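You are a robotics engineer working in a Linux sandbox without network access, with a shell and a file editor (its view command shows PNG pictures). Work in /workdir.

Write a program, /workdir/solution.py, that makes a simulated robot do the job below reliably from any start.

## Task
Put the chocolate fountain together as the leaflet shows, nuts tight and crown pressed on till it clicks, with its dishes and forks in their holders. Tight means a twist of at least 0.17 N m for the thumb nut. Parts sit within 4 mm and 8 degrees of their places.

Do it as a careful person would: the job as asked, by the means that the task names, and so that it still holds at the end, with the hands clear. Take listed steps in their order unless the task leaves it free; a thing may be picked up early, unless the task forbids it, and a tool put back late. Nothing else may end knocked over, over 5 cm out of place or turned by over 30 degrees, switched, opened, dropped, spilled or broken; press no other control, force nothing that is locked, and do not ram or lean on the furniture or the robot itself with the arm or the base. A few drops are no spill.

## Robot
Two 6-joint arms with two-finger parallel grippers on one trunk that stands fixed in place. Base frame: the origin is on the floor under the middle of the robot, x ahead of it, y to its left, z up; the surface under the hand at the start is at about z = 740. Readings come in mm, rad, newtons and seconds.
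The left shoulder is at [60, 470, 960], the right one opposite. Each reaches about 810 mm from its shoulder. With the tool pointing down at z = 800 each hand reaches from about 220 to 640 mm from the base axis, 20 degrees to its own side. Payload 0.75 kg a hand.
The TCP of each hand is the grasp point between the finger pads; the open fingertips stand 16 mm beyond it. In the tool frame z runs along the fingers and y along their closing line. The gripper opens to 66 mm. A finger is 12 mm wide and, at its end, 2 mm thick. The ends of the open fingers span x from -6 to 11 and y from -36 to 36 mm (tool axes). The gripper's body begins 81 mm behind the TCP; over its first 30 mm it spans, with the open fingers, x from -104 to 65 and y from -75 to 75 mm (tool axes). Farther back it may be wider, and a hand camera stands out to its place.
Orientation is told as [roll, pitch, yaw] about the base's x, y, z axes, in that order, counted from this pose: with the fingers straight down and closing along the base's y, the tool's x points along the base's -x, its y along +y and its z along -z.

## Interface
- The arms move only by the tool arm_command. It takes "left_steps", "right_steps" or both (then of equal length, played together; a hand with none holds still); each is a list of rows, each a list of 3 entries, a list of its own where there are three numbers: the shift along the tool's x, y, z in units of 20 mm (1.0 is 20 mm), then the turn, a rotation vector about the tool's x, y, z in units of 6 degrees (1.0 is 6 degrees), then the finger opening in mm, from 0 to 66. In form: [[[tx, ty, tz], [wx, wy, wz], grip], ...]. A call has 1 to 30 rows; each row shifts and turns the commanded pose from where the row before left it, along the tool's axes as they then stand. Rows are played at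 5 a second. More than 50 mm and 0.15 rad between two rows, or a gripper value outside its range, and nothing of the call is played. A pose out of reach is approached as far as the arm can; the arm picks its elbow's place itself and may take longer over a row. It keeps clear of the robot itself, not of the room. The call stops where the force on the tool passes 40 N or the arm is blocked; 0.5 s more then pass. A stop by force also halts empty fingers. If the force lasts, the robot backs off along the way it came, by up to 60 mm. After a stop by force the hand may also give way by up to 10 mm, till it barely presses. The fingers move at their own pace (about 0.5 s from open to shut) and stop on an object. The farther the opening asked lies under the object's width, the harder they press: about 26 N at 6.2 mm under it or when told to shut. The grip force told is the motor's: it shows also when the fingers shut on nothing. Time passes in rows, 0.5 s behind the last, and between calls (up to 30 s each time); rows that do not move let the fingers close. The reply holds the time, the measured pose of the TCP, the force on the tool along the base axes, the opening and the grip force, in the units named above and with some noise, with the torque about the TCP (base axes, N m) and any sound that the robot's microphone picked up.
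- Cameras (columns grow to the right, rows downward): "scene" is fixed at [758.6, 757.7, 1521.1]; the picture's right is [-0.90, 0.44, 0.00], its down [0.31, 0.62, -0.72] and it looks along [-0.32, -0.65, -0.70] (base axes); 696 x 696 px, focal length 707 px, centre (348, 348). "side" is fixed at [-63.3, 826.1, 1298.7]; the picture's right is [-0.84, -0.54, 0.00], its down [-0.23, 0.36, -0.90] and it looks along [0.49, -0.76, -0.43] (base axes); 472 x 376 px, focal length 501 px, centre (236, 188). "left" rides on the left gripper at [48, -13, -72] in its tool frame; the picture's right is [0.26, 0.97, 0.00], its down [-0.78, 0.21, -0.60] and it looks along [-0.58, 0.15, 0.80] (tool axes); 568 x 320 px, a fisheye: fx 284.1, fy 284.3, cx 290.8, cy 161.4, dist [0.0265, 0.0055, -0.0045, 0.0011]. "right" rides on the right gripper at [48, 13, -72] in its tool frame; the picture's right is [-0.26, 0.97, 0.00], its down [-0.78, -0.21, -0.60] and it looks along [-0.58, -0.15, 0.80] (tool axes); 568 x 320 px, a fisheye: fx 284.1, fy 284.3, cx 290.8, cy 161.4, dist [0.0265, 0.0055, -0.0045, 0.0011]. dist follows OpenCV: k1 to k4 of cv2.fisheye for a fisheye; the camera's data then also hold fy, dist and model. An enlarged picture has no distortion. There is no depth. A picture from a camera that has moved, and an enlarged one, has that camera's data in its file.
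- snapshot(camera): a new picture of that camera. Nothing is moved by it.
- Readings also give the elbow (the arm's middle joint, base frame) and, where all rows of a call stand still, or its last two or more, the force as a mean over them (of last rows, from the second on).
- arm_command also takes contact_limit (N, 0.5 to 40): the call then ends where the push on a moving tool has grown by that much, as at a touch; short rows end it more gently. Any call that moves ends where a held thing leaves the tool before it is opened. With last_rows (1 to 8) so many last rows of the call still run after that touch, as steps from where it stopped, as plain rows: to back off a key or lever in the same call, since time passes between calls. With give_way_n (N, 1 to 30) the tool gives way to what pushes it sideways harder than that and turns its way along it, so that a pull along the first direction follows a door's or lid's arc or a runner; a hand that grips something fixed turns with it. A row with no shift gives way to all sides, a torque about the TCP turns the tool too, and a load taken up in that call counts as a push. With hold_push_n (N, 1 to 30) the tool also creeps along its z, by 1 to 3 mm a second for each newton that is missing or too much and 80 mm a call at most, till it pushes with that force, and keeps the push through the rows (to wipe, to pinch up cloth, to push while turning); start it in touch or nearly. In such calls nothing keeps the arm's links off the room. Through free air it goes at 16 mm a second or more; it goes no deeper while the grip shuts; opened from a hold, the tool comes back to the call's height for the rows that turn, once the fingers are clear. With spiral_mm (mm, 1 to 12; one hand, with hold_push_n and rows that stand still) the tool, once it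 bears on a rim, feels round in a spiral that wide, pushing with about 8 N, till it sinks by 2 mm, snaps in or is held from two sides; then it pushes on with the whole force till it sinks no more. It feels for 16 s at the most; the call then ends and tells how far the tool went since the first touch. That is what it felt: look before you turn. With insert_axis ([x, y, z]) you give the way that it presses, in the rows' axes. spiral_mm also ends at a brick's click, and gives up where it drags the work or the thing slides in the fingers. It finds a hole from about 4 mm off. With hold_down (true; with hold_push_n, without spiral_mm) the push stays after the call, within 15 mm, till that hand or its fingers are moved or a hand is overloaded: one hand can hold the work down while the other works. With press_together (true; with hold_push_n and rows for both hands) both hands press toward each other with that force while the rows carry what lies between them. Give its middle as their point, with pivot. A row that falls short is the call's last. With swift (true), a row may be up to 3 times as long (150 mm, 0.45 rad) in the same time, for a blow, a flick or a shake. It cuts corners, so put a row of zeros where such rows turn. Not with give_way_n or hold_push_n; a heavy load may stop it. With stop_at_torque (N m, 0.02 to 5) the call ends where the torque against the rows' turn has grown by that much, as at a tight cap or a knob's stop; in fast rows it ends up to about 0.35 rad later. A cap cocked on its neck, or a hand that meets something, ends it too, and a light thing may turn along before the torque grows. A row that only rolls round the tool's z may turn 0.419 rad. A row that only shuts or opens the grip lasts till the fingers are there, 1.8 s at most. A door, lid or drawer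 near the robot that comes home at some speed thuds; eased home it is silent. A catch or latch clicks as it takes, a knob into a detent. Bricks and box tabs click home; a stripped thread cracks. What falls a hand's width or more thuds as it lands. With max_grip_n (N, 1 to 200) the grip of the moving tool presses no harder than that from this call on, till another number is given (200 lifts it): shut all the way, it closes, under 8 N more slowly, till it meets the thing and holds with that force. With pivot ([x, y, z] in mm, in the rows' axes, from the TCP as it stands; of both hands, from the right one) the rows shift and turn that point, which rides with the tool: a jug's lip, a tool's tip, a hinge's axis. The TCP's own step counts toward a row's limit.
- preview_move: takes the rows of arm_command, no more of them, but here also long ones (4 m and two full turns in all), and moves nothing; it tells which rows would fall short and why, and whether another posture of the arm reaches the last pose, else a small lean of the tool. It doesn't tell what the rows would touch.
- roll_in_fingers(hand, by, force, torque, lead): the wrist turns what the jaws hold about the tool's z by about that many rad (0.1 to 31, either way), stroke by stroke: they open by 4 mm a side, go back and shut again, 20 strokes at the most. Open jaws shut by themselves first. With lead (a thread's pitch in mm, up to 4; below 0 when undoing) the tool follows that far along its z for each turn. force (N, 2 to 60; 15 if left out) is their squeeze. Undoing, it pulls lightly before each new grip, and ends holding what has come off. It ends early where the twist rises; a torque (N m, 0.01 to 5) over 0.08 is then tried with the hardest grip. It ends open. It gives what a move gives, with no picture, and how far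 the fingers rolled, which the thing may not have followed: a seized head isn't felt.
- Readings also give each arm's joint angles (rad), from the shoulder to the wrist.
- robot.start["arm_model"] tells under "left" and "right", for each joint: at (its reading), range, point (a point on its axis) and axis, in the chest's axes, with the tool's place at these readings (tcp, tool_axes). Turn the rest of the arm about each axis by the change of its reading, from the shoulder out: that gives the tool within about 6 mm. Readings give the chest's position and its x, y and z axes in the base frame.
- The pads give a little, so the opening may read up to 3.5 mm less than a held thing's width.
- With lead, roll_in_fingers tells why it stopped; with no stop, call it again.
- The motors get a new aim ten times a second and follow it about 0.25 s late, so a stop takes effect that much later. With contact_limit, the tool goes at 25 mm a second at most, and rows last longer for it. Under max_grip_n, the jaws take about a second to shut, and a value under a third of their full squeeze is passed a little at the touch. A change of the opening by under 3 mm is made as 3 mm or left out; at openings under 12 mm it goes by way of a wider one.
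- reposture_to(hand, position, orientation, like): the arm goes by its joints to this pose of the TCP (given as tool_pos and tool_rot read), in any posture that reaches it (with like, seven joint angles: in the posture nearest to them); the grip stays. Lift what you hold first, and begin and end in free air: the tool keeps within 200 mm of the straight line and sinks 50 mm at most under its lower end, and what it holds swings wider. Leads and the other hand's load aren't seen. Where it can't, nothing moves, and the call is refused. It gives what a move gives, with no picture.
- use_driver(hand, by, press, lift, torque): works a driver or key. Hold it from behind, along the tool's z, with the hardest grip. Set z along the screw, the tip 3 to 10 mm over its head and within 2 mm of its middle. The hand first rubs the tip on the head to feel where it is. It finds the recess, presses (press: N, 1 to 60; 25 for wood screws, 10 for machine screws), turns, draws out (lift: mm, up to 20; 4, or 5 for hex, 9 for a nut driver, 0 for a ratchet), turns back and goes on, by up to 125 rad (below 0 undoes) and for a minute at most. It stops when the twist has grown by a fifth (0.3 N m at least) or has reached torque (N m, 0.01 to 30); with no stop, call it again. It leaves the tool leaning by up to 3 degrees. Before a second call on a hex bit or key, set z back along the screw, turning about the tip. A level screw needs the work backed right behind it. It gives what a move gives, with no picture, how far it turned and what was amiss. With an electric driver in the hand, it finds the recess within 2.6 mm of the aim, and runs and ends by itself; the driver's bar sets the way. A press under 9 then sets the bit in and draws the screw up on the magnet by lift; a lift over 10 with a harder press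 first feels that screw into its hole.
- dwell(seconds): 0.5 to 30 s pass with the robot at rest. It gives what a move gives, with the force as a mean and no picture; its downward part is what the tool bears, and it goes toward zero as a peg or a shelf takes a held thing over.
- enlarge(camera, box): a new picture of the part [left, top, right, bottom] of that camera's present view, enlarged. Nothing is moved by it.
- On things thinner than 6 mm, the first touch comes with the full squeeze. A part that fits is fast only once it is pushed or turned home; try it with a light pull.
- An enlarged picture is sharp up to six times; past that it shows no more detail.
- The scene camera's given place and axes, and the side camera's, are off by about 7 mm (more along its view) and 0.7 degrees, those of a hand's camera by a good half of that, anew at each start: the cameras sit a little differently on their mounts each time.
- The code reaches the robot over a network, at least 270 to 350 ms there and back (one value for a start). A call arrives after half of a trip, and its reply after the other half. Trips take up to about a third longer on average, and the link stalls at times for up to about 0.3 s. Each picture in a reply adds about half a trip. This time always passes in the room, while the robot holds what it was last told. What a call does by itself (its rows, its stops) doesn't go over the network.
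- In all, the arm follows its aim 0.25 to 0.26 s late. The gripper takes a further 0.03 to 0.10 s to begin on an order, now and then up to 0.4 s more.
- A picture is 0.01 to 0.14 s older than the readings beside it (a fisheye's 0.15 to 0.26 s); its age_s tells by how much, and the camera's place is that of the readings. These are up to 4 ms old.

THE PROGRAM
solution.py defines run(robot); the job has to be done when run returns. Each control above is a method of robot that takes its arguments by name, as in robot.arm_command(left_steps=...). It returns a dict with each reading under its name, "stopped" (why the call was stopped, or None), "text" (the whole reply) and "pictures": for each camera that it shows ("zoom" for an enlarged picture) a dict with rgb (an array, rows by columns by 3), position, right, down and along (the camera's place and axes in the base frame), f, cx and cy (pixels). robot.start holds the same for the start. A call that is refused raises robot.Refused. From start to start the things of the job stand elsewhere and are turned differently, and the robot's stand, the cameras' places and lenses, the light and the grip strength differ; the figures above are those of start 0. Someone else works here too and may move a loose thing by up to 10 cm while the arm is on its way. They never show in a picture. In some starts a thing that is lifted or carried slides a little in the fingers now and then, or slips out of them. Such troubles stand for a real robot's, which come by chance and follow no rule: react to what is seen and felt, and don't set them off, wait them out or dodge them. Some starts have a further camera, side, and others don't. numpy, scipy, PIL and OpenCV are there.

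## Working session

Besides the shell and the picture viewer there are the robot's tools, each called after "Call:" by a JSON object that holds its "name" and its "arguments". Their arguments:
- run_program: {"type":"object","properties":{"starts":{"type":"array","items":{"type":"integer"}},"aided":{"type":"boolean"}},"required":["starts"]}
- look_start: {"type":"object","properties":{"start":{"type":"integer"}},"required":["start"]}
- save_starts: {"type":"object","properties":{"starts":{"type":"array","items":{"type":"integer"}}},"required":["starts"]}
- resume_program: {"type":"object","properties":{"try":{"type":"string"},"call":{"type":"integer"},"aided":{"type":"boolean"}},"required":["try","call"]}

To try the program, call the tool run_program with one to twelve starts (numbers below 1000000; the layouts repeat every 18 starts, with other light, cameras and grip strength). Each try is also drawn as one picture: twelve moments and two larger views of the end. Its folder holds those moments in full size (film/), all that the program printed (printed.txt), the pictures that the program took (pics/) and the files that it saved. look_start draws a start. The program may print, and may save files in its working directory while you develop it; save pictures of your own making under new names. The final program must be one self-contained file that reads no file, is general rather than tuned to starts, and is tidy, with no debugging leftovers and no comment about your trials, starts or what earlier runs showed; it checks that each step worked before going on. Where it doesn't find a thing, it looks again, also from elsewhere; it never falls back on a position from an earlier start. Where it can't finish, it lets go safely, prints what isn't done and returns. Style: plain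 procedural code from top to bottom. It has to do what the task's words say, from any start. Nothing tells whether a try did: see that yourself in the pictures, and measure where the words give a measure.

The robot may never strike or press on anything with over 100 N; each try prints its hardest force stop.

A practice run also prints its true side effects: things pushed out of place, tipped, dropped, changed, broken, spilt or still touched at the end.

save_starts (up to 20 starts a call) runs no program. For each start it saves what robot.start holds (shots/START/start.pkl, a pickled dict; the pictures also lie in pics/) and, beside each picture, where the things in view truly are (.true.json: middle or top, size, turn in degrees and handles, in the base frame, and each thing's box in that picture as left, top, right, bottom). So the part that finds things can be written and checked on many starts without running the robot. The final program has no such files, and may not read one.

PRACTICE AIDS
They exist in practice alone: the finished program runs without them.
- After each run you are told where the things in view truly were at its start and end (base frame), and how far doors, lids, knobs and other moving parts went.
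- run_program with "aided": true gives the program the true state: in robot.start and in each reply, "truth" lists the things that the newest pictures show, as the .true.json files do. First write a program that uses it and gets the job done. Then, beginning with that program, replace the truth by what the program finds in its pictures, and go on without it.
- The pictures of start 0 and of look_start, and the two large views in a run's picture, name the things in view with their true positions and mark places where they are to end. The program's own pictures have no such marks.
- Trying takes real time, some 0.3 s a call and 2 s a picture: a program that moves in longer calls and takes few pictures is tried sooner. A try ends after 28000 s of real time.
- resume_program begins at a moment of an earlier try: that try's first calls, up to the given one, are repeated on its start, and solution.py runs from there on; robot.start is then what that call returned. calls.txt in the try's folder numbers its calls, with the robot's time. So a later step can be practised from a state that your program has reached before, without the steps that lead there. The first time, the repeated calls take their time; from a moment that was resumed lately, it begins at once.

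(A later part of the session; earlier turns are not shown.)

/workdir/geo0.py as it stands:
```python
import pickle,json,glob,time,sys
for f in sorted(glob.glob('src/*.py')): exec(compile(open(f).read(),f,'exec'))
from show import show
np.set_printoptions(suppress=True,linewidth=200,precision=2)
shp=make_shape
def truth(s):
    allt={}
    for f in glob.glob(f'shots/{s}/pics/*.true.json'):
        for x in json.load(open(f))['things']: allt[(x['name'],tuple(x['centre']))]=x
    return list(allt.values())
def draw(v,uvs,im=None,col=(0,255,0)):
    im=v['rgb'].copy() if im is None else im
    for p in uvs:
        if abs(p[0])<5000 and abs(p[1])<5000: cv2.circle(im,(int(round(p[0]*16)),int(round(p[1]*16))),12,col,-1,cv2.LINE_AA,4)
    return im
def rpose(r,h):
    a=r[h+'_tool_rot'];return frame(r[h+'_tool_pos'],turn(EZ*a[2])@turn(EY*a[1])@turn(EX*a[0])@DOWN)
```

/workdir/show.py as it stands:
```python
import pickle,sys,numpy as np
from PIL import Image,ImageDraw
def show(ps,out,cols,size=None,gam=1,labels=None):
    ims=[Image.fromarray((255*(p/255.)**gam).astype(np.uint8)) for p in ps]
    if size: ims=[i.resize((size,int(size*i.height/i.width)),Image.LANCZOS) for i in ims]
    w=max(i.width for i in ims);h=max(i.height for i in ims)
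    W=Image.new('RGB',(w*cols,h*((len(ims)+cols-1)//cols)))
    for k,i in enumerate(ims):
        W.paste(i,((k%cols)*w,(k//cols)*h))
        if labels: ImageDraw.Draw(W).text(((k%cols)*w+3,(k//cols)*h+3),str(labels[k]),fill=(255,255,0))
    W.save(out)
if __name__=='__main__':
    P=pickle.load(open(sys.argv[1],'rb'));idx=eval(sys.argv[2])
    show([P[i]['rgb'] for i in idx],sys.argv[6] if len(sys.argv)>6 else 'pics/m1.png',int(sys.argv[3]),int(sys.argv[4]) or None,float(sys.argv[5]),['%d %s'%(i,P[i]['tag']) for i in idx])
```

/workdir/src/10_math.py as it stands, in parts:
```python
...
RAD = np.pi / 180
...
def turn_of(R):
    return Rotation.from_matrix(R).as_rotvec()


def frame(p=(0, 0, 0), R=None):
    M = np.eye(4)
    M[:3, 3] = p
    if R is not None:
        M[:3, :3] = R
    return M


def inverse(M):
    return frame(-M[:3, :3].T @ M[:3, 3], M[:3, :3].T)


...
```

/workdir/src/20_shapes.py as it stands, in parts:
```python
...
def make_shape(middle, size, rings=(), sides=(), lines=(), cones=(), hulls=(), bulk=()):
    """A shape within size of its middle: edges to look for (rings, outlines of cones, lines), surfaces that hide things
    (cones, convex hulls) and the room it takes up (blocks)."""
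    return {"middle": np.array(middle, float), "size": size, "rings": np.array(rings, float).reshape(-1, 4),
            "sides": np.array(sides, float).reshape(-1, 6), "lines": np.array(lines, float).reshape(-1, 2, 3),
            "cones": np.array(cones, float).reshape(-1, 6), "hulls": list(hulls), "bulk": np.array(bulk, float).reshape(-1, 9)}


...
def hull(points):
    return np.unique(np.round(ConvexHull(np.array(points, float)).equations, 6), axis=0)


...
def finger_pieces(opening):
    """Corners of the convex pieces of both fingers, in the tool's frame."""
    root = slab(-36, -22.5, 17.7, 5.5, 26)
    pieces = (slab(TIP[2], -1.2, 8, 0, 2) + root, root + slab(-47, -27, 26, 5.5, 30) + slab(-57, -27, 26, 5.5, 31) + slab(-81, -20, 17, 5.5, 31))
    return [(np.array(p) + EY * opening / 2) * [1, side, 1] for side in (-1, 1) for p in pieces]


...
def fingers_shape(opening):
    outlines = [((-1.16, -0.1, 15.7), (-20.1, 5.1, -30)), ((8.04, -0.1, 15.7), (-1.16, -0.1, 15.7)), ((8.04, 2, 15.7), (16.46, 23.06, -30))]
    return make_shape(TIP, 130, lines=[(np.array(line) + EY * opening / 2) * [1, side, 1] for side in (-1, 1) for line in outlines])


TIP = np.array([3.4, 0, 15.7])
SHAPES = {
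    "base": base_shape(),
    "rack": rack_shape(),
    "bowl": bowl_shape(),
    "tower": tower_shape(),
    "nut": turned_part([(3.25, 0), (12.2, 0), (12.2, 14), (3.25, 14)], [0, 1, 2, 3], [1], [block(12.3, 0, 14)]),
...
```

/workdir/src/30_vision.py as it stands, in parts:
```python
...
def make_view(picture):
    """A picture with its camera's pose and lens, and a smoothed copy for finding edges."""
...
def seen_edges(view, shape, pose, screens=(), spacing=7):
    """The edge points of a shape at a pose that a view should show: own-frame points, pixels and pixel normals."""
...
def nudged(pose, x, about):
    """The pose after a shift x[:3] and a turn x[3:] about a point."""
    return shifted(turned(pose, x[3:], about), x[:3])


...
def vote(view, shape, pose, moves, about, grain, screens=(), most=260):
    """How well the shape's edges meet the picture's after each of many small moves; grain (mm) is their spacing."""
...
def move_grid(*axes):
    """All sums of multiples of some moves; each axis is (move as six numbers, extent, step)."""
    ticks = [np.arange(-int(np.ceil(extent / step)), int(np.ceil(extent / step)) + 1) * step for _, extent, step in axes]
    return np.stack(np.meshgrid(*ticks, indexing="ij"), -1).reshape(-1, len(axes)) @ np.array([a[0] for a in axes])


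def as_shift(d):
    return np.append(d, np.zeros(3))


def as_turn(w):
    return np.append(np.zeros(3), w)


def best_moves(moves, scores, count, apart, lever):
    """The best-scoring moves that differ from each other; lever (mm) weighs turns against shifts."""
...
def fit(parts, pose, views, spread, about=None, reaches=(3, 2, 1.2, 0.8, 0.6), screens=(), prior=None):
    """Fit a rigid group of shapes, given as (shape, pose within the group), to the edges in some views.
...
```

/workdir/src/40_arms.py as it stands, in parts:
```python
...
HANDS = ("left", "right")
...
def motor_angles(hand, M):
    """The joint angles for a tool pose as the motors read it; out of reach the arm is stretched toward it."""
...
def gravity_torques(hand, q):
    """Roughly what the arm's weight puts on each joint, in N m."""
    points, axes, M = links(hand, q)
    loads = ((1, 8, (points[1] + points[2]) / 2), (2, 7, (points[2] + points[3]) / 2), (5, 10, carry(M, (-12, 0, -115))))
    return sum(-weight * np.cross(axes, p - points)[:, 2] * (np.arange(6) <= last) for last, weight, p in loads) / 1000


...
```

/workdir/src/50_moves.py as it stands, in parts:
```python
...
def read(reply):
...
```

Call:
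{"name": "run_program", "arguments": {"starts": [0], "aided": true}}

```text
start 0: the program ran to its end; ended at 369 s after 234 calls; force stops 0; side effects: none; picture: runs/008_start0/film.png
truly, at the start (base frame, mm): fountain bowl middle [549.0, 384.0, 770.0], turned 89.0 degrees; fountain tower middle [319.0, 385.0, 837.0], turned -104.0 degrees; fountain auger middle [660.0, -30.0, 845.0], turned -90.0 degrees; large fountain tier middle [581.0, -239.0, 769.0], turned -93.0 degrees; medium fountain tier middle [602.0, -394.0, 769.0], turned -155.0 degrees; small fountain tier middle [425.0, -227.0, 769.0], turned 113.0 degrees; sprinkle dish middle [350.0, -40.0, 770.0], turned -90.0 degrees; sprinkle dish middle [306.0, -235.0, 770.0], turned 94.0 degrees; dipping fork middle [658.0, 208.0, 831.0], turned -90.0 degrees; dipping fork middle [660.0, 150.0, 831.0], turned -90.0 degrees; dipping fork middle [658.0, 88.0, 831.0], turned -90.0 degrees; dipping fork middle [659.0, 28.0, 831.0], turned -90.0 degrees; thumb nut middle [292.0, 195.0, 753.0], turned 79.0 degrees; thumb nut middle [308.0, 245.0, 759.0], turned -57.0 degrees; fountain crown middle [369.0, 241.0, 775.0], turned -37.0 degrees; fountain base middle [515.0, 30.0, 798.0], turned -90.0 degrees
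truly, at the end (base frame, mm): fountain bowl middle [549.0, 384.0, 770.0], turned 89.0 degrees; fountain tower middle [319.0, 385.0, 837.0], turned -104.0 degrees; fountain auger middle [660.0, -30.0, 845.0], turned -90.0 degrees; large fountain tier middle [581.0, -239.0, 769.0], turned -93.0 degrees; medium fountain tier middle [602.0, -394.0, 769.0], turned -155.0 degrees; small fountain tier middle [425.0, -227.0, 769.0], turned 113.0 degrees; sprinkle dish middle [350.0, -40.0, 770.0], turned -90.0 degrees; sprinkle dish middle [306.0, -235.0, 770.0], turned 94.0 degrees; dipping fork middle [658.0, 208.0, 831.0], turned -90.0 degrees; dipping fork middle [660.0, 150.0, 831.0], turned -90.0 degrees; dipping fork middle [658.0, 88.0, 831.0], turned -90.0 degrees; dipping fork middle [659.0, 28.0, 831.0], turned -90.0 degrees; thumb nut middle [292.0, 195.0, 753.0], turned 79.0 degrees; thumb nut middle [308.0, 245.0, 759.0], turned -57.0 degrees; fountain crown middle [369.0, 241.0, 775.0], turned -37.0 degrees
.24 -3.48 -2.58  6.12]
  it 1 d [ 0.4 -0.7  0.6] w [-0.13 -0.02  0.06] e [ 0.28 -1.41  3.94  1.26 -0.89  0.38] edges [ -0.42 -37.71  -9.02 -11.22  -8.29   2.3 ] [ 2.41  6.34  9.18 -2.22 -2.58  6.12]
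  it 2 d [-0.6  0.4 -1.6] w [0.   0.36 0.13] e [-0.19 -0.93 -1.02  7.96 -1.54 -3.13] edges [ -0.42 -38.64  -9.02 -11.22  -8.29   2.3 ] [ 2.41  6.34  8.16 -2.22 -2.58  6.12]
  it 3 d [ 0.6 -1.   1.6] w [-0.08 -0.17 -0.1 ] e [ 0.27 -0.65  5.09  1.16 -0.47 -3.36] edges [ -0.42 -39.29  -3.93 -11.22  -8.76   2.3 ] [ 2.41  6.34  8.16 -1.06 -2.58  6.12]
  it 4 d [-0.9  0.7  0.6] w [ 0.06 -0.05  0.11] e [ 1.35  3.88 -4.91 -5.83 -1.9   6.6 ] edges [ -0.42 -35.41  -3.93 -11.22  -8.76   2.3 ] [ 2.41  6.34  3.25 -1.06 -2.58  6.12]
  it 5 d [-0.3 -0.1 -1.3] w [ 0.09  0.19 -0.1 ] e [-0.27 -1.68  0.31  6.67  0.3  -6.75] edges [ -0.42 -35.41  -3.62  -4.55  -8.46   2.3 ] [ 2.14  4.67  3.25 -1.06 -2.58 -0.64]
move [-2, 1, 10]
  it 0 d [ 2.6 -0.9 -9.9] w [-0.11  0.03  0.17] e [ -2.43 -21.19   1.63 -25.92  14.83  31.16] edges [ -0.42 -36.52  -3.62  -4.55  -8.46   4.89] [ 2.14  4.67  3.25 -0.95 -2.58 -0.64]
  it 1 d [ 0.2 -0.5 -2.3] w [-0.07  0.01 -0.07] e [-0.26 -4.15 -1.14 -5.25  5.64  6.4 ] edges [ -0.68 -40.67  -3.62  -9.8   -8.46   4.89] [ 2.14  4.67  2.12 -0.95  3.05  5.76]
  it 2 d [ 0.2 -0.2  1.4] w [ 0.16 -0.1   0.01] e [ 0.8   0.35  4.21  2.   -5.46 -5.09] edges [ -0.68 -40.32   0.59  -7.8   -8.46   4.89] [ 2.14  4.67  2.12 -0.95 -2.4   0.67]
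  it 3 d [ 0.1 -0.4  1.6] w [ 0.09 -0.06 -0.08] e [ 0.48  0.87  4.02  5.05 -3.83 -8.09] edges [ -0.68 -40.32   0.59  -7.8  -12.29  -3.2 ] [ 2.61  4.67  6.13  4.1  -2.4   0.67]
  it 4 d [ 0.2 -1.2  1.2] w [-0.25 -0.1   0.09] e [ 1.3  -1.02  4.26 -1.86 -0.58  4.84] edges [ -0.68 -40.32   0.59  -7.8  -12.87   1.65] [ 3.91  3.65 10.39  2.23 -2.4   0.67]
  it 5 d [-0.7 -0.2  0.1] w [-0.04 -0.    0.03] e [ 1.4   1.16 -1.86 -2.79 -0.23  4.45] edges [ -0.68 -39.17   0.59 -10.58 -12.87   1.65] [ 5.31  3.65  8.53  2.23 -2.4   5.11]
1.1999999999999886 time_s: 169.2
left_tool_pos: [512.9, 33.0, 942.6]
left_tool_rot: [0.016, -0.852, -0.444]
left_ft_force: [-3.1, 4.8, -2.0]
left_wrist_torque: [-0.12, -0.09, -0.07]
left_width: 66.0
left_grip_force: 0.1
lag [  0.81 -12.64 -18.04 -14.63   2.27  18.03]
2.0 time_s: 171.2
left_tool_pos: [383.9, 297.9, 1038.4]
left_tool_rot: [0.014, -0.155, -0.173]
left_ft_force: [4.2, -3.0, 0.7]
left_wrist_torque: [-0.06, -0.16, 0.02]
left_width: 66.0
left_grip_force: 0.0
lag [  3.68 -32.15  -0.79  -7.71   9.34   8.81]
```

```bash
cd /workdir && head -62 runs/008_start0/printed.txt | cut -c1-190
```

```text
/workdir/runs/008_start0 True
  it 0 d [-0.7  3.3 -0.1] w [0.31 0.08 0.21] e [ -2.31   7.15 -11.47  -3.47  -0.48   2.02] edges [ -2.45 -24.    -7.    -4.2   -4.2   -4.2 ] [2.45 4.   7.   4.2  4.2  4.2 ]
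  it 1 d [0.3 0.  1.3] w [ 0.15 -0.16 -0.06] e [ 0.97  0.1   4.18 -4.06 -4.07  0.59] edges [ -1.48 -24.    -2.82  -8.26  -4.2   -4.2 ] [2.45 4.1  7.   4.2  4.2  4.2 ]
  it 2 d [-0.2  0.  -1.3] w [-0.09  0.07  0.08] e [-0.32 -0.1  -4.25  1.73  4.55  0.85] edges [ -1.48 -24.    -2.82  -6.53   0.35  -4.2 ] [2.13 4.1  2.75 4.2  4.2  4.2 ]
  it 3 d [ 0.4  1.4 -0.2] w [ 0.43 -0.11 -0.01] e [ 0.01 -0.18  0.27 -7.09 -3.87  0.88] edges [ -1.48 -24.    -2.55  -6.53   0.35  -4.2 ] [ 2.13  4.1   2.75 -2.89  0.33  4.2 ]
  it 4 d [-0.5  0.7  0. ] w [0.15 0.16 0.11] e [-0.12  0.55 -0.26 -0.52 -4.09  1.98] edges [ -1.48 -24.    -2.55  -7.05  -3.73  -4.2 ] [ 2.13  4.1   2.75 -2.89  0.33  4.2 ]
  it 5 d [-0.2  0.3  0.2] w [-0.01 -0.01  0.11] e [ 0.05  1.6  -2.04 -0.56  0.64  2.15] edges [ -1.48 -24.    -2.55  -7.05  -3.09  -4.2 ] [ 2.13  5.69  2.75 -2.89  0.33  4.2 ]
move [1, 0, 0]
  it 0 d [-0.9 -0.1  0.4] w [-0.01 -0.01  0.11] e [ 1.6   2.59 -3.03 -1.    0.64  3.83] edges [ -1.48 -24.    -0.97  -7.05  -3.09  -4.2 ] [ 2.13  5.54  2.75 -2.89  0.33  4.2 ]
  it 1 d [-0.5  0.1  0.1] w [-0.09  0.07  0.08] e [-0.05  1.84 -2.78  1.65  1.14  1.16] edges [ -1.48 -24.    -3.75  -7.05  -3.09  -4.2 ] [ 2.08  7.37  2.75 -2.89  0.33  4.2 ]
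  it 2 d [-0.3  0.5  0.1] w [ 0.11 -0.12  0.04] e [ 0.89  2.35 -3.64 -3.52  1.5   2.23] edges [ -1.48 -24.    -7.39  -7.05  -3.09  -4.2 ] [ 2.08  9.72  2.75 -6.41  1.83  4.2 ]
  it 3 d [-0.5 -0.3 -0.9] w [ 0.15  0.16 -0.  ] e [ 1.13 -2.63  2.04 -0.31 -3.2   1.16] edges [ -1.48 -24.    -5.35  -7.36  -3.09  -4.2 ] [ 3.21  7.09  2.75 -6.41 -1.38  4.2 ]
  it 4 d [ 0.1 -0.8 -0.5] w [-0.17 -0.01 -0.03] e [ 0.21 -1.14 -0.15  2.16  3.49 -0.73] edges [ -1.48 -25.14  -5.35  -7.36   0.4   -4.2 ] [ 3.42  7.09  2.59 -6.41 -1.38  4.2 ]
  it 5 d [-0.2 -0.5 -0.4] w [-0.09  0.07 -0.03] e [ 0.2  -0.87  0.08  2.15  0.99 -0.74] edges [ -1.48 -26.02  -5.35  -7.36   0.4   -4.2 ] [ 3.42  7.09  2.59 -4.26 -0.39  4.2 ]
move [0, 1, 0]
  it 0 d [ 0.5 -1.9 -0.1] w [-0.09 -0.09 -0.  ] e [ 2.05 -4.9   7.49 -0.56 -0.39  2.16] edges [ -1.48 -28.28  -5.35  -7.36   0.4   -4.2 ] [ 3.42  7.09  2.59 -4.4   1.    4.2 ]
  it 1 d [ 0.4  0.5 -1.4] w [0.15 0.16 0.23] e [-0.87 -3.3   1.46 -0.88 -1.96  3.32] edges [ -1.48 -31.58  -5.35  -7.36   0.4   -4.2 ] [ 2.55  7.09  4.05 -4.4   1.    4.2 ]
  it 2 d [-0.2 -0.7 -1.1] w [-0.05  0.19  0.12] e [ 0.4  -3.22  2.    2.33 -0.58  2.28] edges [ -1.08 -34.8   -5.35  -7.36  -0.18  -4.2 ] [ 2.55  7.09  6.05 -4.4   1.    4.2 ]
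  it 3 d [-0.7 -0.4 -1.1] w [0.03 0.27 0.12] e [ 0.66 -2.46  1.07  2.25 -2.41  2.57] edges [ -1.08 -37.26  -5.35  -7.36  -0.18  -4.2 ] [ 2.55  7.09  7.12 -2.15  1.    4.2 ]
  it 4 d [-0.6  0.2  0. ] w [0.15 0.16 0.11] e [ 0.75 -0.49  1.48 -0.77 -4.79  2.92] edges [ -1.08 -37.76  -5.35  -7.36  -4.97  -4.2 ] [ 3.3   7.09  8.6  -2.92  1.    4.2 ]
  it 5 d [-0.1  0.2  0.4] w [-0.01 -0.01  0.4 ] e [ 0.57  1.18 -0.67 -2.13 -0.31  8.12] edges [ -1.08 -36.57  -5.35  -7.36  -5.28  -4.2 ] [ 3.87  7.09  7.94 -2.92  1.    4.2 ]
move [-1, -1, 0]
  it 0 d [0.9 0.8 0.2] w [-0.01  0.15 -0.15] e [-3.43 -1.52  3.54  3.72 -3.84 -6.8 ] edges [ -1.08 -36.57  -2.    -4.45  -5.28  -4.2 ] [ 3.29  5.68  7.94 -2.92  1.    0.48]
  it 1 d [0.7 0.3 0.1] w [-0.01 -0.17  0.26] e [-0.2   0.47 -0.84 -3.26  2.56  4.95] edges [ -1.27 -36.1   -2.    -4.45  -2.72   0.75] [ 3.29  5.68  7.1  -6.18  1.    0.48]
  it 2 d [-0.6  0.1 -0.3] w [0.15 0.16 0.17] e [ 1.   -0.94  1.22 -1.11 -4.08  4.26] edges [ -1.27 -36.1   -0.78  -5.56  -2.72   0.75] [ 3.29  4.74  7.1  -6.18 -3.08  4.74]
  it 3 d [-0.9  0.4 -0.8] w [ 0.07 -0.09  0.14] e [ 1.68  3.16 -8.03 -3.22  5.06  4.83] edges [ -1.27 -32.94  -0.78  -8.78   2.34   0.75] [ 4.97  4.74 -0.93 -6.18 -3.08  9.57]
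  it 4 d [-0.1  0.3  3.3] w [-0.01 -0.01 -0.29] e [-0.82  3.13  5.85  1.66 -8.79 -6.33] edges [ -1.27 -32.94   5.07  -7.12   2.34   0.75] [  4.15   7.87  -0.93  -6.18 -11.87   3.23]
  it 5 d [ 0.  -0.4  1.2] w [ 0.07  0.07 -0.  ] e [ 0.58 -1.62  7.07 -0.15 -7.25  0.57] edges [ -0.7  -32.94   5.07  -7.12  -4.9    1.31] [  4.15   6.26   6.14  -6.33 -11.87   3.23]
move [0, 0, -10]
  it 0 d [ 1.7 -0.6 11.6] w [-0.21 -0.21 -0.  ] e [ -1.51   4.85  30.14   0.46 -29.8   -1.68] edges [ -0.7  -34.6    5.07  -7.12  -5.31   1.31] [  2.64   6.26  13.39  -6.33 -11.87   3.23]
  it 1 d [-0.1  0.1 -0.7] w [-0.05 -0.05 -0.12] e [-0.22  0.85 -4.01  0.66  4.36 -2.49] edges [ -0.92 -34.6    5.07  -7.12  -0.94   1.31] [  2.64   7.1    9.38  -6.33 -11.87   3.23]
  it 2 d [-0.6  0.4 -1. ] w [ 0.07  0.07 -0.12] e [ 0.05  0.71 -4.27  0.57  1.76 -2.19] edges [ -0.92 -34.6    0.8   -7.12  -0.94   1.31] [  2.64   7.81   9.38  -6.33 -10.11   3.23]
  it 3 d [-0.2  0.2 -1.9] w [ 0.07  0.07 -0.12] e [-0.22 -1.52 -3.57  0.65  3.29 -2.49] edges [ -0.92 -34.6   -2.76  -7.12  -0.94   1.31] [ 2.64  6.29  9.38 -6.33 -6.82  3.23]
  it 4 d [ 0.1 -0.9 -0.1] w [-0.17 -0.01 -0.15] e [ 0.15 -1.17  1.25  2.78  2.11 -3.05] edges [ -0.92 -35.77  -1.51  -7.12  -0.94   1.31] [ 2.64  6.29  9.38 -6.33 -4.71  3.23]
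  it 5 d [-1.2 -0.  -1.2] w [-0.01  0.15 -0.03] e [ 0.87  1.14 -5.68  1.99  2.73 -0.08] edges [ -0.92 -34.63  -1.51  -7.12  -0.94   1.31] [ 2.64  6.29  3.7  -4.35 -1.98  3.23]
move [0.6, -0.6, 0]
  it 0 d [-1.2  1.3  0.7] w [ 0.07  0.23 -0.15] e [-1.22  4.48 -4.51  3.13 -3.78 -4.51] edges [ -0.92 -34.63  -0.68  -7.12  -0.94   1.31] [ 1.45  7.6   3.7  -1.23 -7.93  3.23]
  it 1 d [-0.4  0.1 -0. ] w [ 0.07  0.07 -0.12] e [ 0.2   0.1   0.14  0.52 -2.04 -2.01] edges [ -0.72 -34.63  -0.54  -7.12  -2.99  -0.7 ] [ 1.45  7.7   3.7  -0.71 -7.93  3.23]
  it 2 d [ 0.  -0.3  0.8] w [-0.01 -0.01 -0.12] e [ 0.22 -0.09  2.83  0.53 -2.54 -2.  ] edges [ -0.72 -34.63  -0.54  -7.12  -5.52  -0.7 ] [ 1.45  7.7   3.7  -0.71 -7.93  3.23]
  it 3 d [ 0.3 -0.6  1.1] w [-0.13 -0.13 -0.12] e [ 0.23  0.58  2.18  0.54  0.44 -1.99] edges [ -0.72 -34.63  -0.54  -7.12  -5.09  -0.7 ] [ 1.45  7.7   5.88 -0.71 -7.93  3.23]
  it 4 d [ 0.5 -0.4  0.3] w [ 0.03 -0.13 -0.2 ] e [ 0.26 -1.35  3.09 -1.12 -0.53 -3.18] edges [ -0.72 -34.63  -0.54  -7.12  -5.09  -0.7 ] [ 1.45  6.35  8.97 -0.71 -7.93  3.23]
  it 5 d [-0.1  0.1 -1.5] w [ 0.15 -0.08 -0.19] e [ 0.78 -1.06 -3.15 -2.39  3.43 -2.13] edges [ -0.72 -35.69  -0.54  -9.52  -5.09  -0.7 ] [ 1.45  6.35  5.82 -0.71 -7.93  3.23]
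move [0, 0, -10]
  it 0 d [ 0.3 -0.5  9.5] w [-0.29  0.02 -0.18] e [ -1.52   7.16  19.61   5.48 -23.61  -5.82] edges [ -0.72 -35.98  -2.33  -4.02  -5.09  -0.7 ] [-0.07  6.35  5.82 -0.71 -2.69  3.23]
  it 1 d [0.7 0.7 2.3] w [-0.01 -0.25 -0.13] e [-1.11  3.88  0.7  -2.14 -1.36 -3.05] edges [ -1.83 -35.98  -2.33  -4.02  -6.45  -3.75] [-0.07 10.23  6.51 -2.84 -2.69  3.23]
  it 2 d [-0.1 -0.  -1.1] w [-0.13 -0.13 -0.12] e [-0.08  1.51 -6.88  0.64  8.57 -2.36] edges [ -1.91 -35.98  -2.33  -3.38   2.11  -3.75] [-0.07 11.73 -0.36 -2.84 -2.69  3.23]
  it 3 d [-1.3  0.5 -3.4] w [ 0.39  0.16 -0.13] e [ 1.99 -2.56 -6.07 -3.09  1.84  0.38] edges [ -1.91 -35.98  -8.4   -3.38   2.11  -3.75] [-0.07  9.17 -0.36 -2.84 -0.85  3.23]
  it 4 d [-1.6 -0.  -1.3] w [ 0.15 -0.   -0.15] e [ 2.72  1.99 -7.49 -2.16  3.71  0.67] edges [ -1.91 -33.99 -15.89  -5.54   2.11  -3.75] [ 2.66  9.17 -0.36 -2.84  2.86  3.23]
  it 5 d [-0.5 -0.2  0.3] w [ 0.03 -0.13  0.14] e [ 1.99  1.85 -2.32 -3.4   1.67  5.36] edges [ -1.91 -33.99 -18.21  -8.94   2.11  -3.75] [ 4.65 11.02 -0.36 -2.84  4.53  3.23]
move [-2, 1, 10]
  it 0 d [ 2.6 -1.1 -8.3] w [ 0.07 -0.09  0.03] e [ -1.24 -15.79  -1.61  -1.86  17.6   -0.41] edges [ -1.91 -33.99 -11.81 -11.2    2.11  -3.75] [ 4.75 10.64 -0.36 -2.84 -1.29  4.3 ]
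  it 1 d [ 0.  -1.2  1.2] w [-0.21  0.02 -0.05] e [ 0.53 -0.76  4.96  3.19 -2.   -0.93] edges [ -1.38 -34.75  -6.85  -8.     2.11  -3.75] [ 4.75 10.64 -0.36 -2.84 -3.29  4.3 ]
  it 2 d [0.7 0.1 1.5] w [-0.17  0.15  0.05] e [-2.53 -0.43  5.77  4.6  -5.15 -2.55] edges [ -1.38 -35.18  -6.85  -8.    -3.03  -3.75] [ 2.22 10.64  5.41  1.76 -3.29  4.3 ]
  it 3 d [ 0.3 -0.4  0.3] w [ 0.03 -0.13 -0.2 ] e [ 0.54 -0.8   2.15 -1.21 -0.14 -2.87] edges [ -0.84 -35.99  -6.85  -8.    -3.18  -3.75] [ 2.22 10.64  7.56  0.55 -3.29  4.3 ]
  it 4 d [ 0.5 -0.4  0.3] w [-0.05 -0.21 -0.26] e [ 0.15  0.02  0.42 -0.79  2.77 -4.38] edges [ -0.84 -35.97  -6.85  -8.8   -3.18  -3.75] [ 2.37 10.64  7.98  0.55 -3.29  4.3 ]
  it 5 d [ 0.4 -0.1  0.4] w [-0.01 -0.17  0.2 ] e [ 0.7   0.44  0.22 -3.28  1.53  4.95] edges [ -0.84 -35.97  -6.85  -8.8   -3.18   1.21] [ 2.37 10.64  7.98  0.55 -1.76  4.3 ]
tilted
  it 0 d [ 2.2 -0.2  7.5] w [-0.13 -0.28  0.42] e [ -0.5    3.14  18.17   9.67 -17.14 -10.96] edges [ -0.84 -35.97  -6.85  -6.06  -3.18   1.21] [ 2.65 10.39  7.98  0.55 -1.54  1.39]
  it 1 d [ 0.1  0.3 -3.1] w [0.28 0.16 0.12] e [ 0.31 -5.24  0.66 -2.41 -2.51  2.7 ] edges [ -0.53 -35.97  -6.85  -6.06  -5.68   3.91] [ 2.65  5.15  8.64 -1.86 -1.54  1.39]
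  it 2 d [-0.7  0.6 -3.1] w [ 0.31  0.22 -0.05] e [ 0.21 -2.32 -3.9   0.12  0.06 -0.99] edges [ -0.53 -38.29  -6.85  -5.94  -5.62   3.91] [ 2.65  5.15  4.74 -1.86 -1.54  1.39]
  it 3 d [1.1 0.2 0.7] w [-0.16 -0.26  0.09] e [-1.1  -0.16 -0.14 -9.24  3.37  8.96] edges [ -0.53 -38.44  -7.    -5.94  -5.62   3.91] [ 2.65  5.15  4.74 -1.86 -1.54  1.39]
  it 4 d [1.2 0.6 0.9] w [-0.06 -0.31  0.11] e [ -1.24   0.48  -0.54 -10.56   2.09   8.68] edges [ -1.77 -38.44  -7.   -16.51  -5.62   3.91] [ 2.65  5.15  4.74 -1.86  0.55 10.07]
```

```bash
cd /workdir && cat > k1.py <<'E'
exec(open('geo0.py').read())
L=pickle.load(open('runs/008_start0/log.pkl','rb'))
t=0
for l in L:
    if l[0]=='goj': print(l[1],'n',l[5],'dt %.1f'%(l[4]-t),'q',l[2],'lag',(l[2]-l[3])*1000,'tau',gravity_torques(l[1],l[2]));t=l[4]
    else: t=l[-1]
E
python3 k1.py | head -24; cat > k2.py <<'E'
exec(open('geo0.py').read())
P=pickle.load(open('runs/008_start0/pics.pkl','rb'));parts=[(SHAPES['base'],np.eye(4)),(SHAPES['rack'],frame([145,0,0]))]
F=fingers_shape(66);FS=make_shape(TIP,200,hulls=[hull(p) for p in finger_pieces(66)])
def mount_fit(vs):
    v=vs[0];best=[]
    for d in move_grid(*[(as_shift(e),6,6) for e in np.eye(3)]):
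        M=frame(d[:3]);mv=move_grid(*[(as_shift(e),3,1.5) for e in np.eye(3)])
        sc=vote(v,F,M,mv,TIP,1.5);best.append((sc.max(),d+mv[sc.argmax()]))
    best.sort(key=lambda b:-b[0])
    rs=[fit([(F,np.eye(4))],frame(b[1][:3]),vs,[5,5,5,.6*RAD,.6*RAD,.6*RAD],about=v['pose'][:3,3],reaches=(2,1.5,1,.6,.4,.3),prior=np.eye(4)) for b in best[:3]]
    return max(rs,key=lambda r:r['found'])
out=[];ims=[]
for h in HANDS:
    Q=[p for p in P if p['tag'].startswith(h)]
    Ms=[inverse(rpose(p['r'],h))@make_view(p)['pose'] for p in Q];G=frame(np.mean([M[:3,3] for M in Ms],0),Rotation.from_matrix([M[:3,:3] for M in Ms]).mean().as_matrix())
    print(G,np.std([M[:3,3] for M in Ms],0))
    vs=[dict(make_view(p),pose=G) for p in Q[:4]];r=mount_fit(vs);mount=inverse(r['pose'])@G;print('mount',mount[:3,3]-G[:3,3],r['found'])
    for p in Q:
        v=make_view(p);T=v['pose']@inverse(G);q=motor_angles(h,T);T=frame([-515,-30,-752])@T;C=v['pose']=T@mount;v['screens']=[(FS,T)];eye=C[:3,3];g=RAD
        mv=move_grid((as_turn(C[:3,0]),8*RAD,g*.7),(as_turn(C[:3,1]),8*RAD,g*.7),(as_turn(C[:3,2]),6*RAD,2*g))
        sc=vote(v,SHAPES['base'],np.eye(4),mv,eye,4)
        res=[fit(parts,nudged(np.eye(4),m,eye),[v],[20]*3+[0.1]*3,reaches=(8,6,4,3,2,1.2,0.8)) for m in best_moves(mv,sc,3,8,250)]
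        r=max(res,key=lambda r:r['found']);Ct=inverse(r['pose'])@C;Tt=Ct@inverse(mount)
        print(p['tag'],'%.2f %d'%(r['found'],r['count']),q,'err',Tt[:3,3]-T[:3,3],turn_of(Tt[:3,:3]@T[:3,:3].T)/RAD,'sd',np.sqrt(np.diag(r['cov']))*[1,1,1,57,57,57])
        out.append((h,p['tag'],q,Ct,mount,r));ims.append(draw(v,np.vstack([seen_edges(v,s,r['pose']@M)[1] for s,M in parts])))
pickle.dump(out,open('kin0.pkl','wb'));show(ims[::4],'pics/m1.png',4,450,0.7)
E
python3 k2.py
```

```text
right n 16 dt 3.9 q [-0.22 -0.43  1.86  0.    1.71 -0.05] lag [ 14.61 -11.38  -1.83 -19.11  11.97  15.71] tau [ 0.    2.63  4.13 -0.01  0.12  0.  ]
left n 7 dt 2.3 q [-0.77  0.52  1.21 -0.    1.15  0.  ] lag [ -2.31   7.15 -11.47  -3.47  -0.48   2.02] tau [0.   8.54 4.34 0.   0.33 0.  ]
left n 7 dt 2.4 q [-0.87  0.56  1.36  0.72  0.51 -0.95] lag [ -0.5    3.14  18.17   9.67 -17.14 -10.96] tau [ 0.    8.86  4.46 -0.29  0.42  0.  ]
left n 14 dt 6.8 q [-0.89  0.33  1.53  0.16  0.72 -2.39] lag [ -0.83   4.01 -27.58   0.41   0.13  -1.85] tau [ 0.    7.5   4.25 -0.18  0.36 -0.06]
left n 11 dt 5.0 q [-0.85  0.79  0.58 -0.    1.53 -2.08] lag [  3.42  -3.62 -18.68  -5.24   5.41   7.28] tau [ 0.    9.46  4.11 -0.1   0.14 -0.02]
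left n 8 dt 4.3 q [-0.57  0.34  1.32 -0.43  1.3  -0.91] lag [  5.12 -47.53   6.26  -7.39  -5.76   8.75] tau [ 0.    7.53  4.27  0.24  0.21 -0.05]
left n 5 dt 11.8 q [-0.75  0.57  0.87 -0.18  1.58 -1.14] lag [ -1.85  -3.76 -17.57   2.14   8.14   0.67] tau [ 0.    8.63  4.17  0.04  0.15 -0.02]
left n 7 dt 4.2 q [-1.2   0.37  1.37  0.4   1.31 -1.38] lag [ -4.47 -43.25   0.38  15.29  -1.71  -8.37] tau [ 0.    7.54  4.12 -0.42  0.08 -0.  ]
left n 6 dt 3.9 q [-1.2   0.09  1.86  0.52  0.97 -1.27] lag [ -0.85 -41.58   6.81   4.59  -7.79   6.3 ] tau [ 0.    5.86  4.02 -0.4   0.15  0.  ]
left n 8 dt 4.5 q [-0.75  0.06  1.79  0.03  0.97 -0.09] lag [  4.96 -36.05 -15.56  -1.27   0.97   1.63] tau [ 0.    5.89  4.28 -0.03  0.38  0.  ]
left n 6 dt 4.0 q [-0.7   0.41  1.28 -0.01  1.34  0.11] lag [  2.26  -0.63 -24.52  -2.15  10.07   5.54] tau [0.   7.88 4.24 0.02 0.22 0.  ]
left n 5 dt 11.7 q [-0.68  0.11  1.58 -0.03  1.24  0.12] lag [  4.55 -40.33   1.25  -3.53  -1.02   4.11] tau [ 0.    6.23  4.32  0.04  0.3  -0.  ]
left n 2 dt 3.3 q [-0.62  0.13  1.61 -0.08  1.17  0.32] lag [ 7.15 -7.58  2.35 -6.23 -6.45 10.12] tau [ 0.    6.38  4.3   0.09  0.3  -0.  ]
left n 4 dt 3.5 q [-0.43  0.06  1.87 -0.33  0.9   0.83] lag [  6.82 -34.21   0.9  -15.84  -6.14  11.75] tau [ 0.    5.78  4.15  0.26  0.31 -0.  ]
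left n 7 dt 4.2 q [-0.54  0.35  1.26 -0.1   1.4   0.7 ] lag [ -0.86   5.72 -29.58  -0.11  16.64   2.97] tau [0.   7.6  4.24 0.16 0.19 0.  ]
left n 8 dt 4.4 q [-0.83  0.05  1.91  0.37  0.8   0.25] lag [ -4.43 -33.97   0.71  13.54  -6.32 -11.88] tau [ 0.    5.77  4.17 -0.15  0.38  0.05]
left n 13 dt 13.3 q [-0.57  0.61  0.73  0.    1.75  0.98] lag [  6.09   0.42 -24.87  -9.41  11.75   7.44] tau [0.   8.69 4.06 0.09 0.11 0.01]
left n 12 dt 5.2 q [-0.9   0.17  1.76  0.67  0.83  0.91] lag [ -3.69 -42.74   6.19  12.24  -8.66  -6.81] tau [ 0.    6.51  4.19 -0.26  0.25  0.06]
left n 5 dt 3.8 q [-0.7   0.45  1.31  0.19  1.01  1.61] lag [  5.62   2.03 -22.47  -6.15   4.83   6.75] tau [ 0.    8.15  4.27 -0.02  0.29  0.04]
left n 13 dt 8.1 q [ 0.22 -0.43  1.86  0.    1.71  0.05] lag [  0.67 -18.36  -5.1   -0.8    9.49  -7.96] tau [ 0.    2.63  4.13  0.01  0.12 -0.  ]
right n 16 dt 8.2 q [ 0.55  0.32  1.32  0.19  0.93 -2.44] lag [  4.78  18.55 -20.67  -7.19  -4.73  -3.79] tau [ 0.    7.58  4.43 -0.22  0.38 -0.06]
right n 10 dt 4.8 q [ 0.67  0.38  1.3  -0.02  1.17 -0.99] lag [  4.41  13.5  -10.6   -9.38   1.53   9.41] tau [ 0.    7.81  4.34 -0.09  0.31 -0.03]
right n 2 dt 3.2 q [ 0.66  0.37  1.18 -0.02  1.35 -0.96] lag [ -3.02  10.34 -25.81  -4.66  12.14   1.95] tau [ 0.    7.77  4.32 -0.08  0.27 -0.02]
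right n 6 dt 11.9 q [ 0.61  0.77  0.71  0.13  1.56 -0.93] lag [ -1.78  10.44 -11.87  -1.08   2.7   -2.04] tau [ 0.    9.49  4.19 -0.21  0.15  0.  ]
[[  0.26  -0.78  -0.58  48.37]
 [  0.97   0.2    0.15 -13.13]
 [ -0.    -0.6    0.8  -72.31]
 [  0.     0.     0.     1.  ]] [0.3  0.31 0.24]
mount [-5.67 -4.22  4.82] 0.9347464364235805
left 0.73 448 [-0.89  0.33  1.56  0.17  0.72 -2.4 ] err [-2.46 -4.56  3.49] [-0.39 -1.08 -0.37] sd [0.33 0.27 0.58 0.23 0.28 0.16]
left 0.74 445 [-0.85  0.79  0.59  0.    1.53 -2.09] err [-0.03 -4.47  2.34] [-0.52 -0.85 -0.58] sd [0.33 0.29 0.72 0.23 0.32 0.14]
left 0.69 607 [-0.57  0.38  1.32 -0.42  1.3  -0.91] err [-0.28 -0.99  2.14] [-1.12 -1.83 -0.  ] sd [0.33 0.34 0.59 0.22 0.35 0.15]
left back1 0.70 588 [-0.57  0.37  1.34 -0.42  1.3  -0.9 ] err [-0.4  -0.75  1.64] [-1.11 -1.85 -0.01] sd [0.33 0.33 0.59 0.22 0.35 0.15]
left back-1 0.67 601 [-0.58  0.34  1.32 -0.43  1.29 -0.91] err [-0.12 -1.09  2.27] [-1.18 -1.81  0.01] sd [0.36 0.37 0.69 0.25 0.4  0.16]
left 0.70 598 [-0.75  0.57  0.89 -0.18  1.57 -1.14] err [-1.44 -2.71  2.58] [-1.31 -1.52 -0.42] sd [0.33 0.38 0.58 0.24 0.37 0.15]
left 0.75 486 [-1.2   0.41  1.37  0.39  1.32 -1.38] err [-3.39 -3.43  2.25] [-1.55 -0.37 -1.33] sd [0.56 0.37 0.53 0.22 0.22 0.25]
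left 0.76 413 [-1.2   0.13  1.86  0.52  0.98 -1.28] err [-4.3  -5.16  3.29] [-1.41 -0.2  -1.15] sd [0.72 0.37 0.6  0.22 0.21 0.27]
left 0.75 435 [-0.76  0.09  1.8   0.03  0.97 -0.1 ] err [-2.51 -3.6   1.66] [-1.47 -1.48 -0.69] sd [0.72 0.34 0.91 0.27 0.29 0.21]
left 0.74 503 [-0.7   0.41  1.29 -0.01  1.34  0.1 ] err [-1.7  -2.27  0.71] [-1.81 -1.34 -0.77] sd [0.43 0.24 0.79 0.25 0.31 0.16]
left back1 0.72 497 [-0.7   0.45  1.29 -0.01  1.34  0.11] err [-1.63 -2.76  0.69] [-1.73 -1.35 -0.7 ] sd [0.45 0.23 0.72 0.24 0.3  0.16]
left back-1 0.73 509 [-0.7   0.4   1.29 -0.01  1.33  0.1 ] err [-1.53 -2.36  1.  ] [-1.78 -1.34 -0.73] sd [0.43 0.24 0.82 0.26 0.32 0.16]
left 0.70 462 [-0.68  0.14  1.58 -0.02  1.24  0.12] err [-2.53 -2.07  1.59] [-1.73 -1.47 -0.72] sd [0.77 0.48 1.2  0.3  0.39 0.2 ]
left 0.69 495 [-0.62  0.14  1.61 -0.07  1.17  0.31] err [-1.78 -1.95  0.97] [-1.72 -1.56 -0.68] sd [0.72 0.5  1.11 0.27 0.38 0.2 ]
left 0.74 462 [-0.44  0.09  1.87 -0.31  0.9   0.82] err [-0.35  0.01  1.84] [-1.28 -1.59 -0.41] sd [0.67 0.59 0.82 0.21 0.28 0.2 ]
left 0.70 552 [-0.54  0.35  1.28 -0.1   1.39  0.69] err [-0.5  -0.62 -0.46] [-1.94 -1.35 -0.75] sd [0.43 0.46 0.84 0.24 0.36 0.16]
left 0.74 558 [-0.82  0.09  1.91  0.36  0.8   0.26] err [-2.97 -2.81  1.5 ] [-1.77 -0.71 -1.28] sd [0.62 0.37 0.66 0.18 0.25 0.17]
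left back1 0.74 562 [-0.82  0.09  1.93  0.38  0.8   0.25] err [-3.09 -2.86  1.46] [-1.77 -0.67 -1.32] sd [0.61 0.38 0.66 0.18 0.26 0.17]
left back-1 0.74 542 [-0.83  0.06  1.91  0.38  0.79  0.24] err [-2.92 -3.04  1.37] [-1.77 -0.75 -1.31] sd [0.67 0.37 0.71 0.19 0.27 0.17]
left 0.72 629 [-0.57  0.61  0.75  0.01  1.74  0.97] err [-1.06 -0.33 -0.2 ] [-2.01 -0.9  -0.92] sd [0.32 0.41 0.78 0.26 0.42 0.15]
left 0.73 613 [-0.89  0.22  1.76  0.65  0.84  0.92] err [-2.8  -2.5   0.64] [-1.5   0.19 -1.58] sd [0.38 0.25 0.59 0.21 0.28 0.16]
left 0.75 599 [-0.71  0.45  1.33  0.19  1.01  1.6 ] err [-0.71 -1.46  1.93] [-1.5  -0.21 -1.16] sd [0.24 0.2  0.45 0.19 0.27 0.11]
[[ -0.26  -0.78  -0.58  48.47]
 [  0.97  -0.21  -0.15  13.15]
 [ -0.    -0.6    0.8  -72.92]
 [  0.     0.     0.     1.  ]] [0.5  0.38 0.2 ]
mount [ 3.89  0.55 -5.81] 0.9129931901048918
right 0.72 535 [ 0.54  0.3   1.34  0.2   0.93 -2.43] err [ 1.   -1.4  -2.77] [ 0.64  1.27 -2.18] sd [0.33 0.69 1.13 0.31 0.4  0.15]
right 0.71 566 [ 0.67  0.36  1.31 -0.01  1.17 -1.  ] err [ 1.04 -1.52 -1.6 ] [ 0.79  0.04 -2.36] sd [0.42 0.64 0.97 0.27 0.35 0.16]
right 0.69 555 [ 0.66  0.36  1.2  -0.02  1.34 -0.96] err [ 0.67 -2.48  0.31] [ 0.57 -0.06 -2.55] sd [0.47 0.63 1.09 0.3  0.39 0.18]
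right back1 0.70 561 [ 0.66  0.39  1.19 -0.01  1.35 -0.95] err [ 0.89 -2.39  0.06] [ 0.52 -0.09 -2.54] sd [0.45 0.63 1.03 0.29 0.37 0.18]
right back-1 0.70 542 [ 0.65  0.36  1.19 -0.01  1.34 -0.96] err [ 0.23 -2.53  0.89] [ 0.54 -0.03 -2.67] sd [0.45 0.61 1.08 0.3  0.38 0.18]
right 0.73 569 [ 0.61  0.77  0.71  0.14  1.56 -0.93] err [ 1.24 -0.69 -1.05] [-0.01  0.08 -2.9 ] sd [0.28 0.35 0.61 0.2  0.31 0.13]
right 0.73 558 [ 0.61  0.67  0.92  0.14  1.45 -0.82] err [ 0.83 -0.65 -1.35] [-0.   -0.07 -2.85] sd [0.3  0.38 0.61 0.21 0.31 0.13]
right 0.72 456 [ 0.72  0.23  1.46  0.06  1.23 -0.21] err [-1.19 -0.97  0.14] [ 0.24 -0.54 -2.64] sd [0.67 0.64 1.17 0.31 0.4  0.2 ]
right 0.75 483 [ 1.02  0.26  1.47 -0.21  1.16  0.71] err [-0.42 -0.71 -0.3 ] [ 1.   -1.01 -2.31] sd [0.6  0.37 0.76 0.27 0.28 0.23]
right 0.69 488 [ 0.91  0.81  0.6  -0.06  1.66  0.71] err [-0.81  0.2  -0.08] [ 0.11 -1.57 -2.86] sd [0.36 0.35 0.62 0.3  0.32 0.19]
right back1 0.69 427 [ 0.91  0.84  0.61 -0.06  1.66  0.71] err [ 0.07  0.46 -0.2 ] [-0.08 -1.56 -2.73] sd [0.4  0.31 0.64 0.27 0.3  0.2 ]
right back-1 0.68 493 [ 0.91  0.8   0.61 -0.06  1.66  0.7 ] err [-0.76  0.57 -0.21] [ 0.12 -1.55 -2.87] sd [0.36 0.35 0.61 0.29 0.31 0.19]
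right 0.69 512 [0.82 0.51 1.16 0.1  1.29 0.6 ] err [-1.   -0.59 -0.83] [ 0.07 -1.04 -2.76] sd [0.37 0.32 0.63 0.25 0.31 0.17]
right 0.70 523 [0.81 0.43 1.33 0.13 1.13 0.61] err [-1.3  -0.67 -0.85] [ 0.13 -0.77 -2.73] sd [0.38 0.33 0.62 0.23 0.29 0.16]
right 0.75 494 [ 1.12  0.55  1.1  -0.3   1.35  1.15] err [-0.2   0.42  0.83] [ 0.93 -1.43 -2.38] sd [0.47 0.35 0.57 0.23 0.26 0.21]
right 0.74 507 [ 1.25  0.66  0.86 -0.39  1.56  1.41] err [0.28 0.77 1.34] [ 1.13 -1.6  -2.32] sd [0.63 0.36 0.67 0.23 0.29 0.23]
right 0.71 533 [0.94 0.31 1.45 0.   1.05 1.05] err [-0.81 -0.61 -0.82] [ 0.44 -0.8  -2.61] sd [0.49 0.37 0.68 0.24 0.32 0.2 ]
right back1 0.73 532 [0.93 0.31 1.45 0.   1.05 1.05] err [-0.87 -0.87 -0.72] [ 0.42 -0.79 -2.59] sd [0.48 0.37 0.66 0.23 0.32 0.2 ]
right back-1 0.72 547 [ 0.93  0.27  1.45 -0.    1.04  1.05] err [-0.69 -0.49 -0.47] [ 0.53 -0.67 -2.6 ] sd [0.52 0.39 0.76 0.25 0.32 0.2 ]
right 0.71 529 [0.79 0.22 1.74 0.46 0.55 1.43] err [-1.35 -0.34 -0.66] [-0.02  0.46 -2.24] sd [0.44 0.35 0.65 0.23 0.32 0.18]
right 0.72 535 [0.86 0.19 1.82 0.28 0.41 1.73] err [-1.95 -0.03 -0.32] [ 0.27  0.44 -2.14] sd [0.43 0.36 0.65 0.24 0.31 0.19]
right 0.68 520 [ 1.    0.64  0.95 -0.24  1.1   2.61] err [1.47 1.95 1.32] [ 0.16 -0.13 -2.69] sd [0.34 0.35 0.67 0.3  0.32 0.16]
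```

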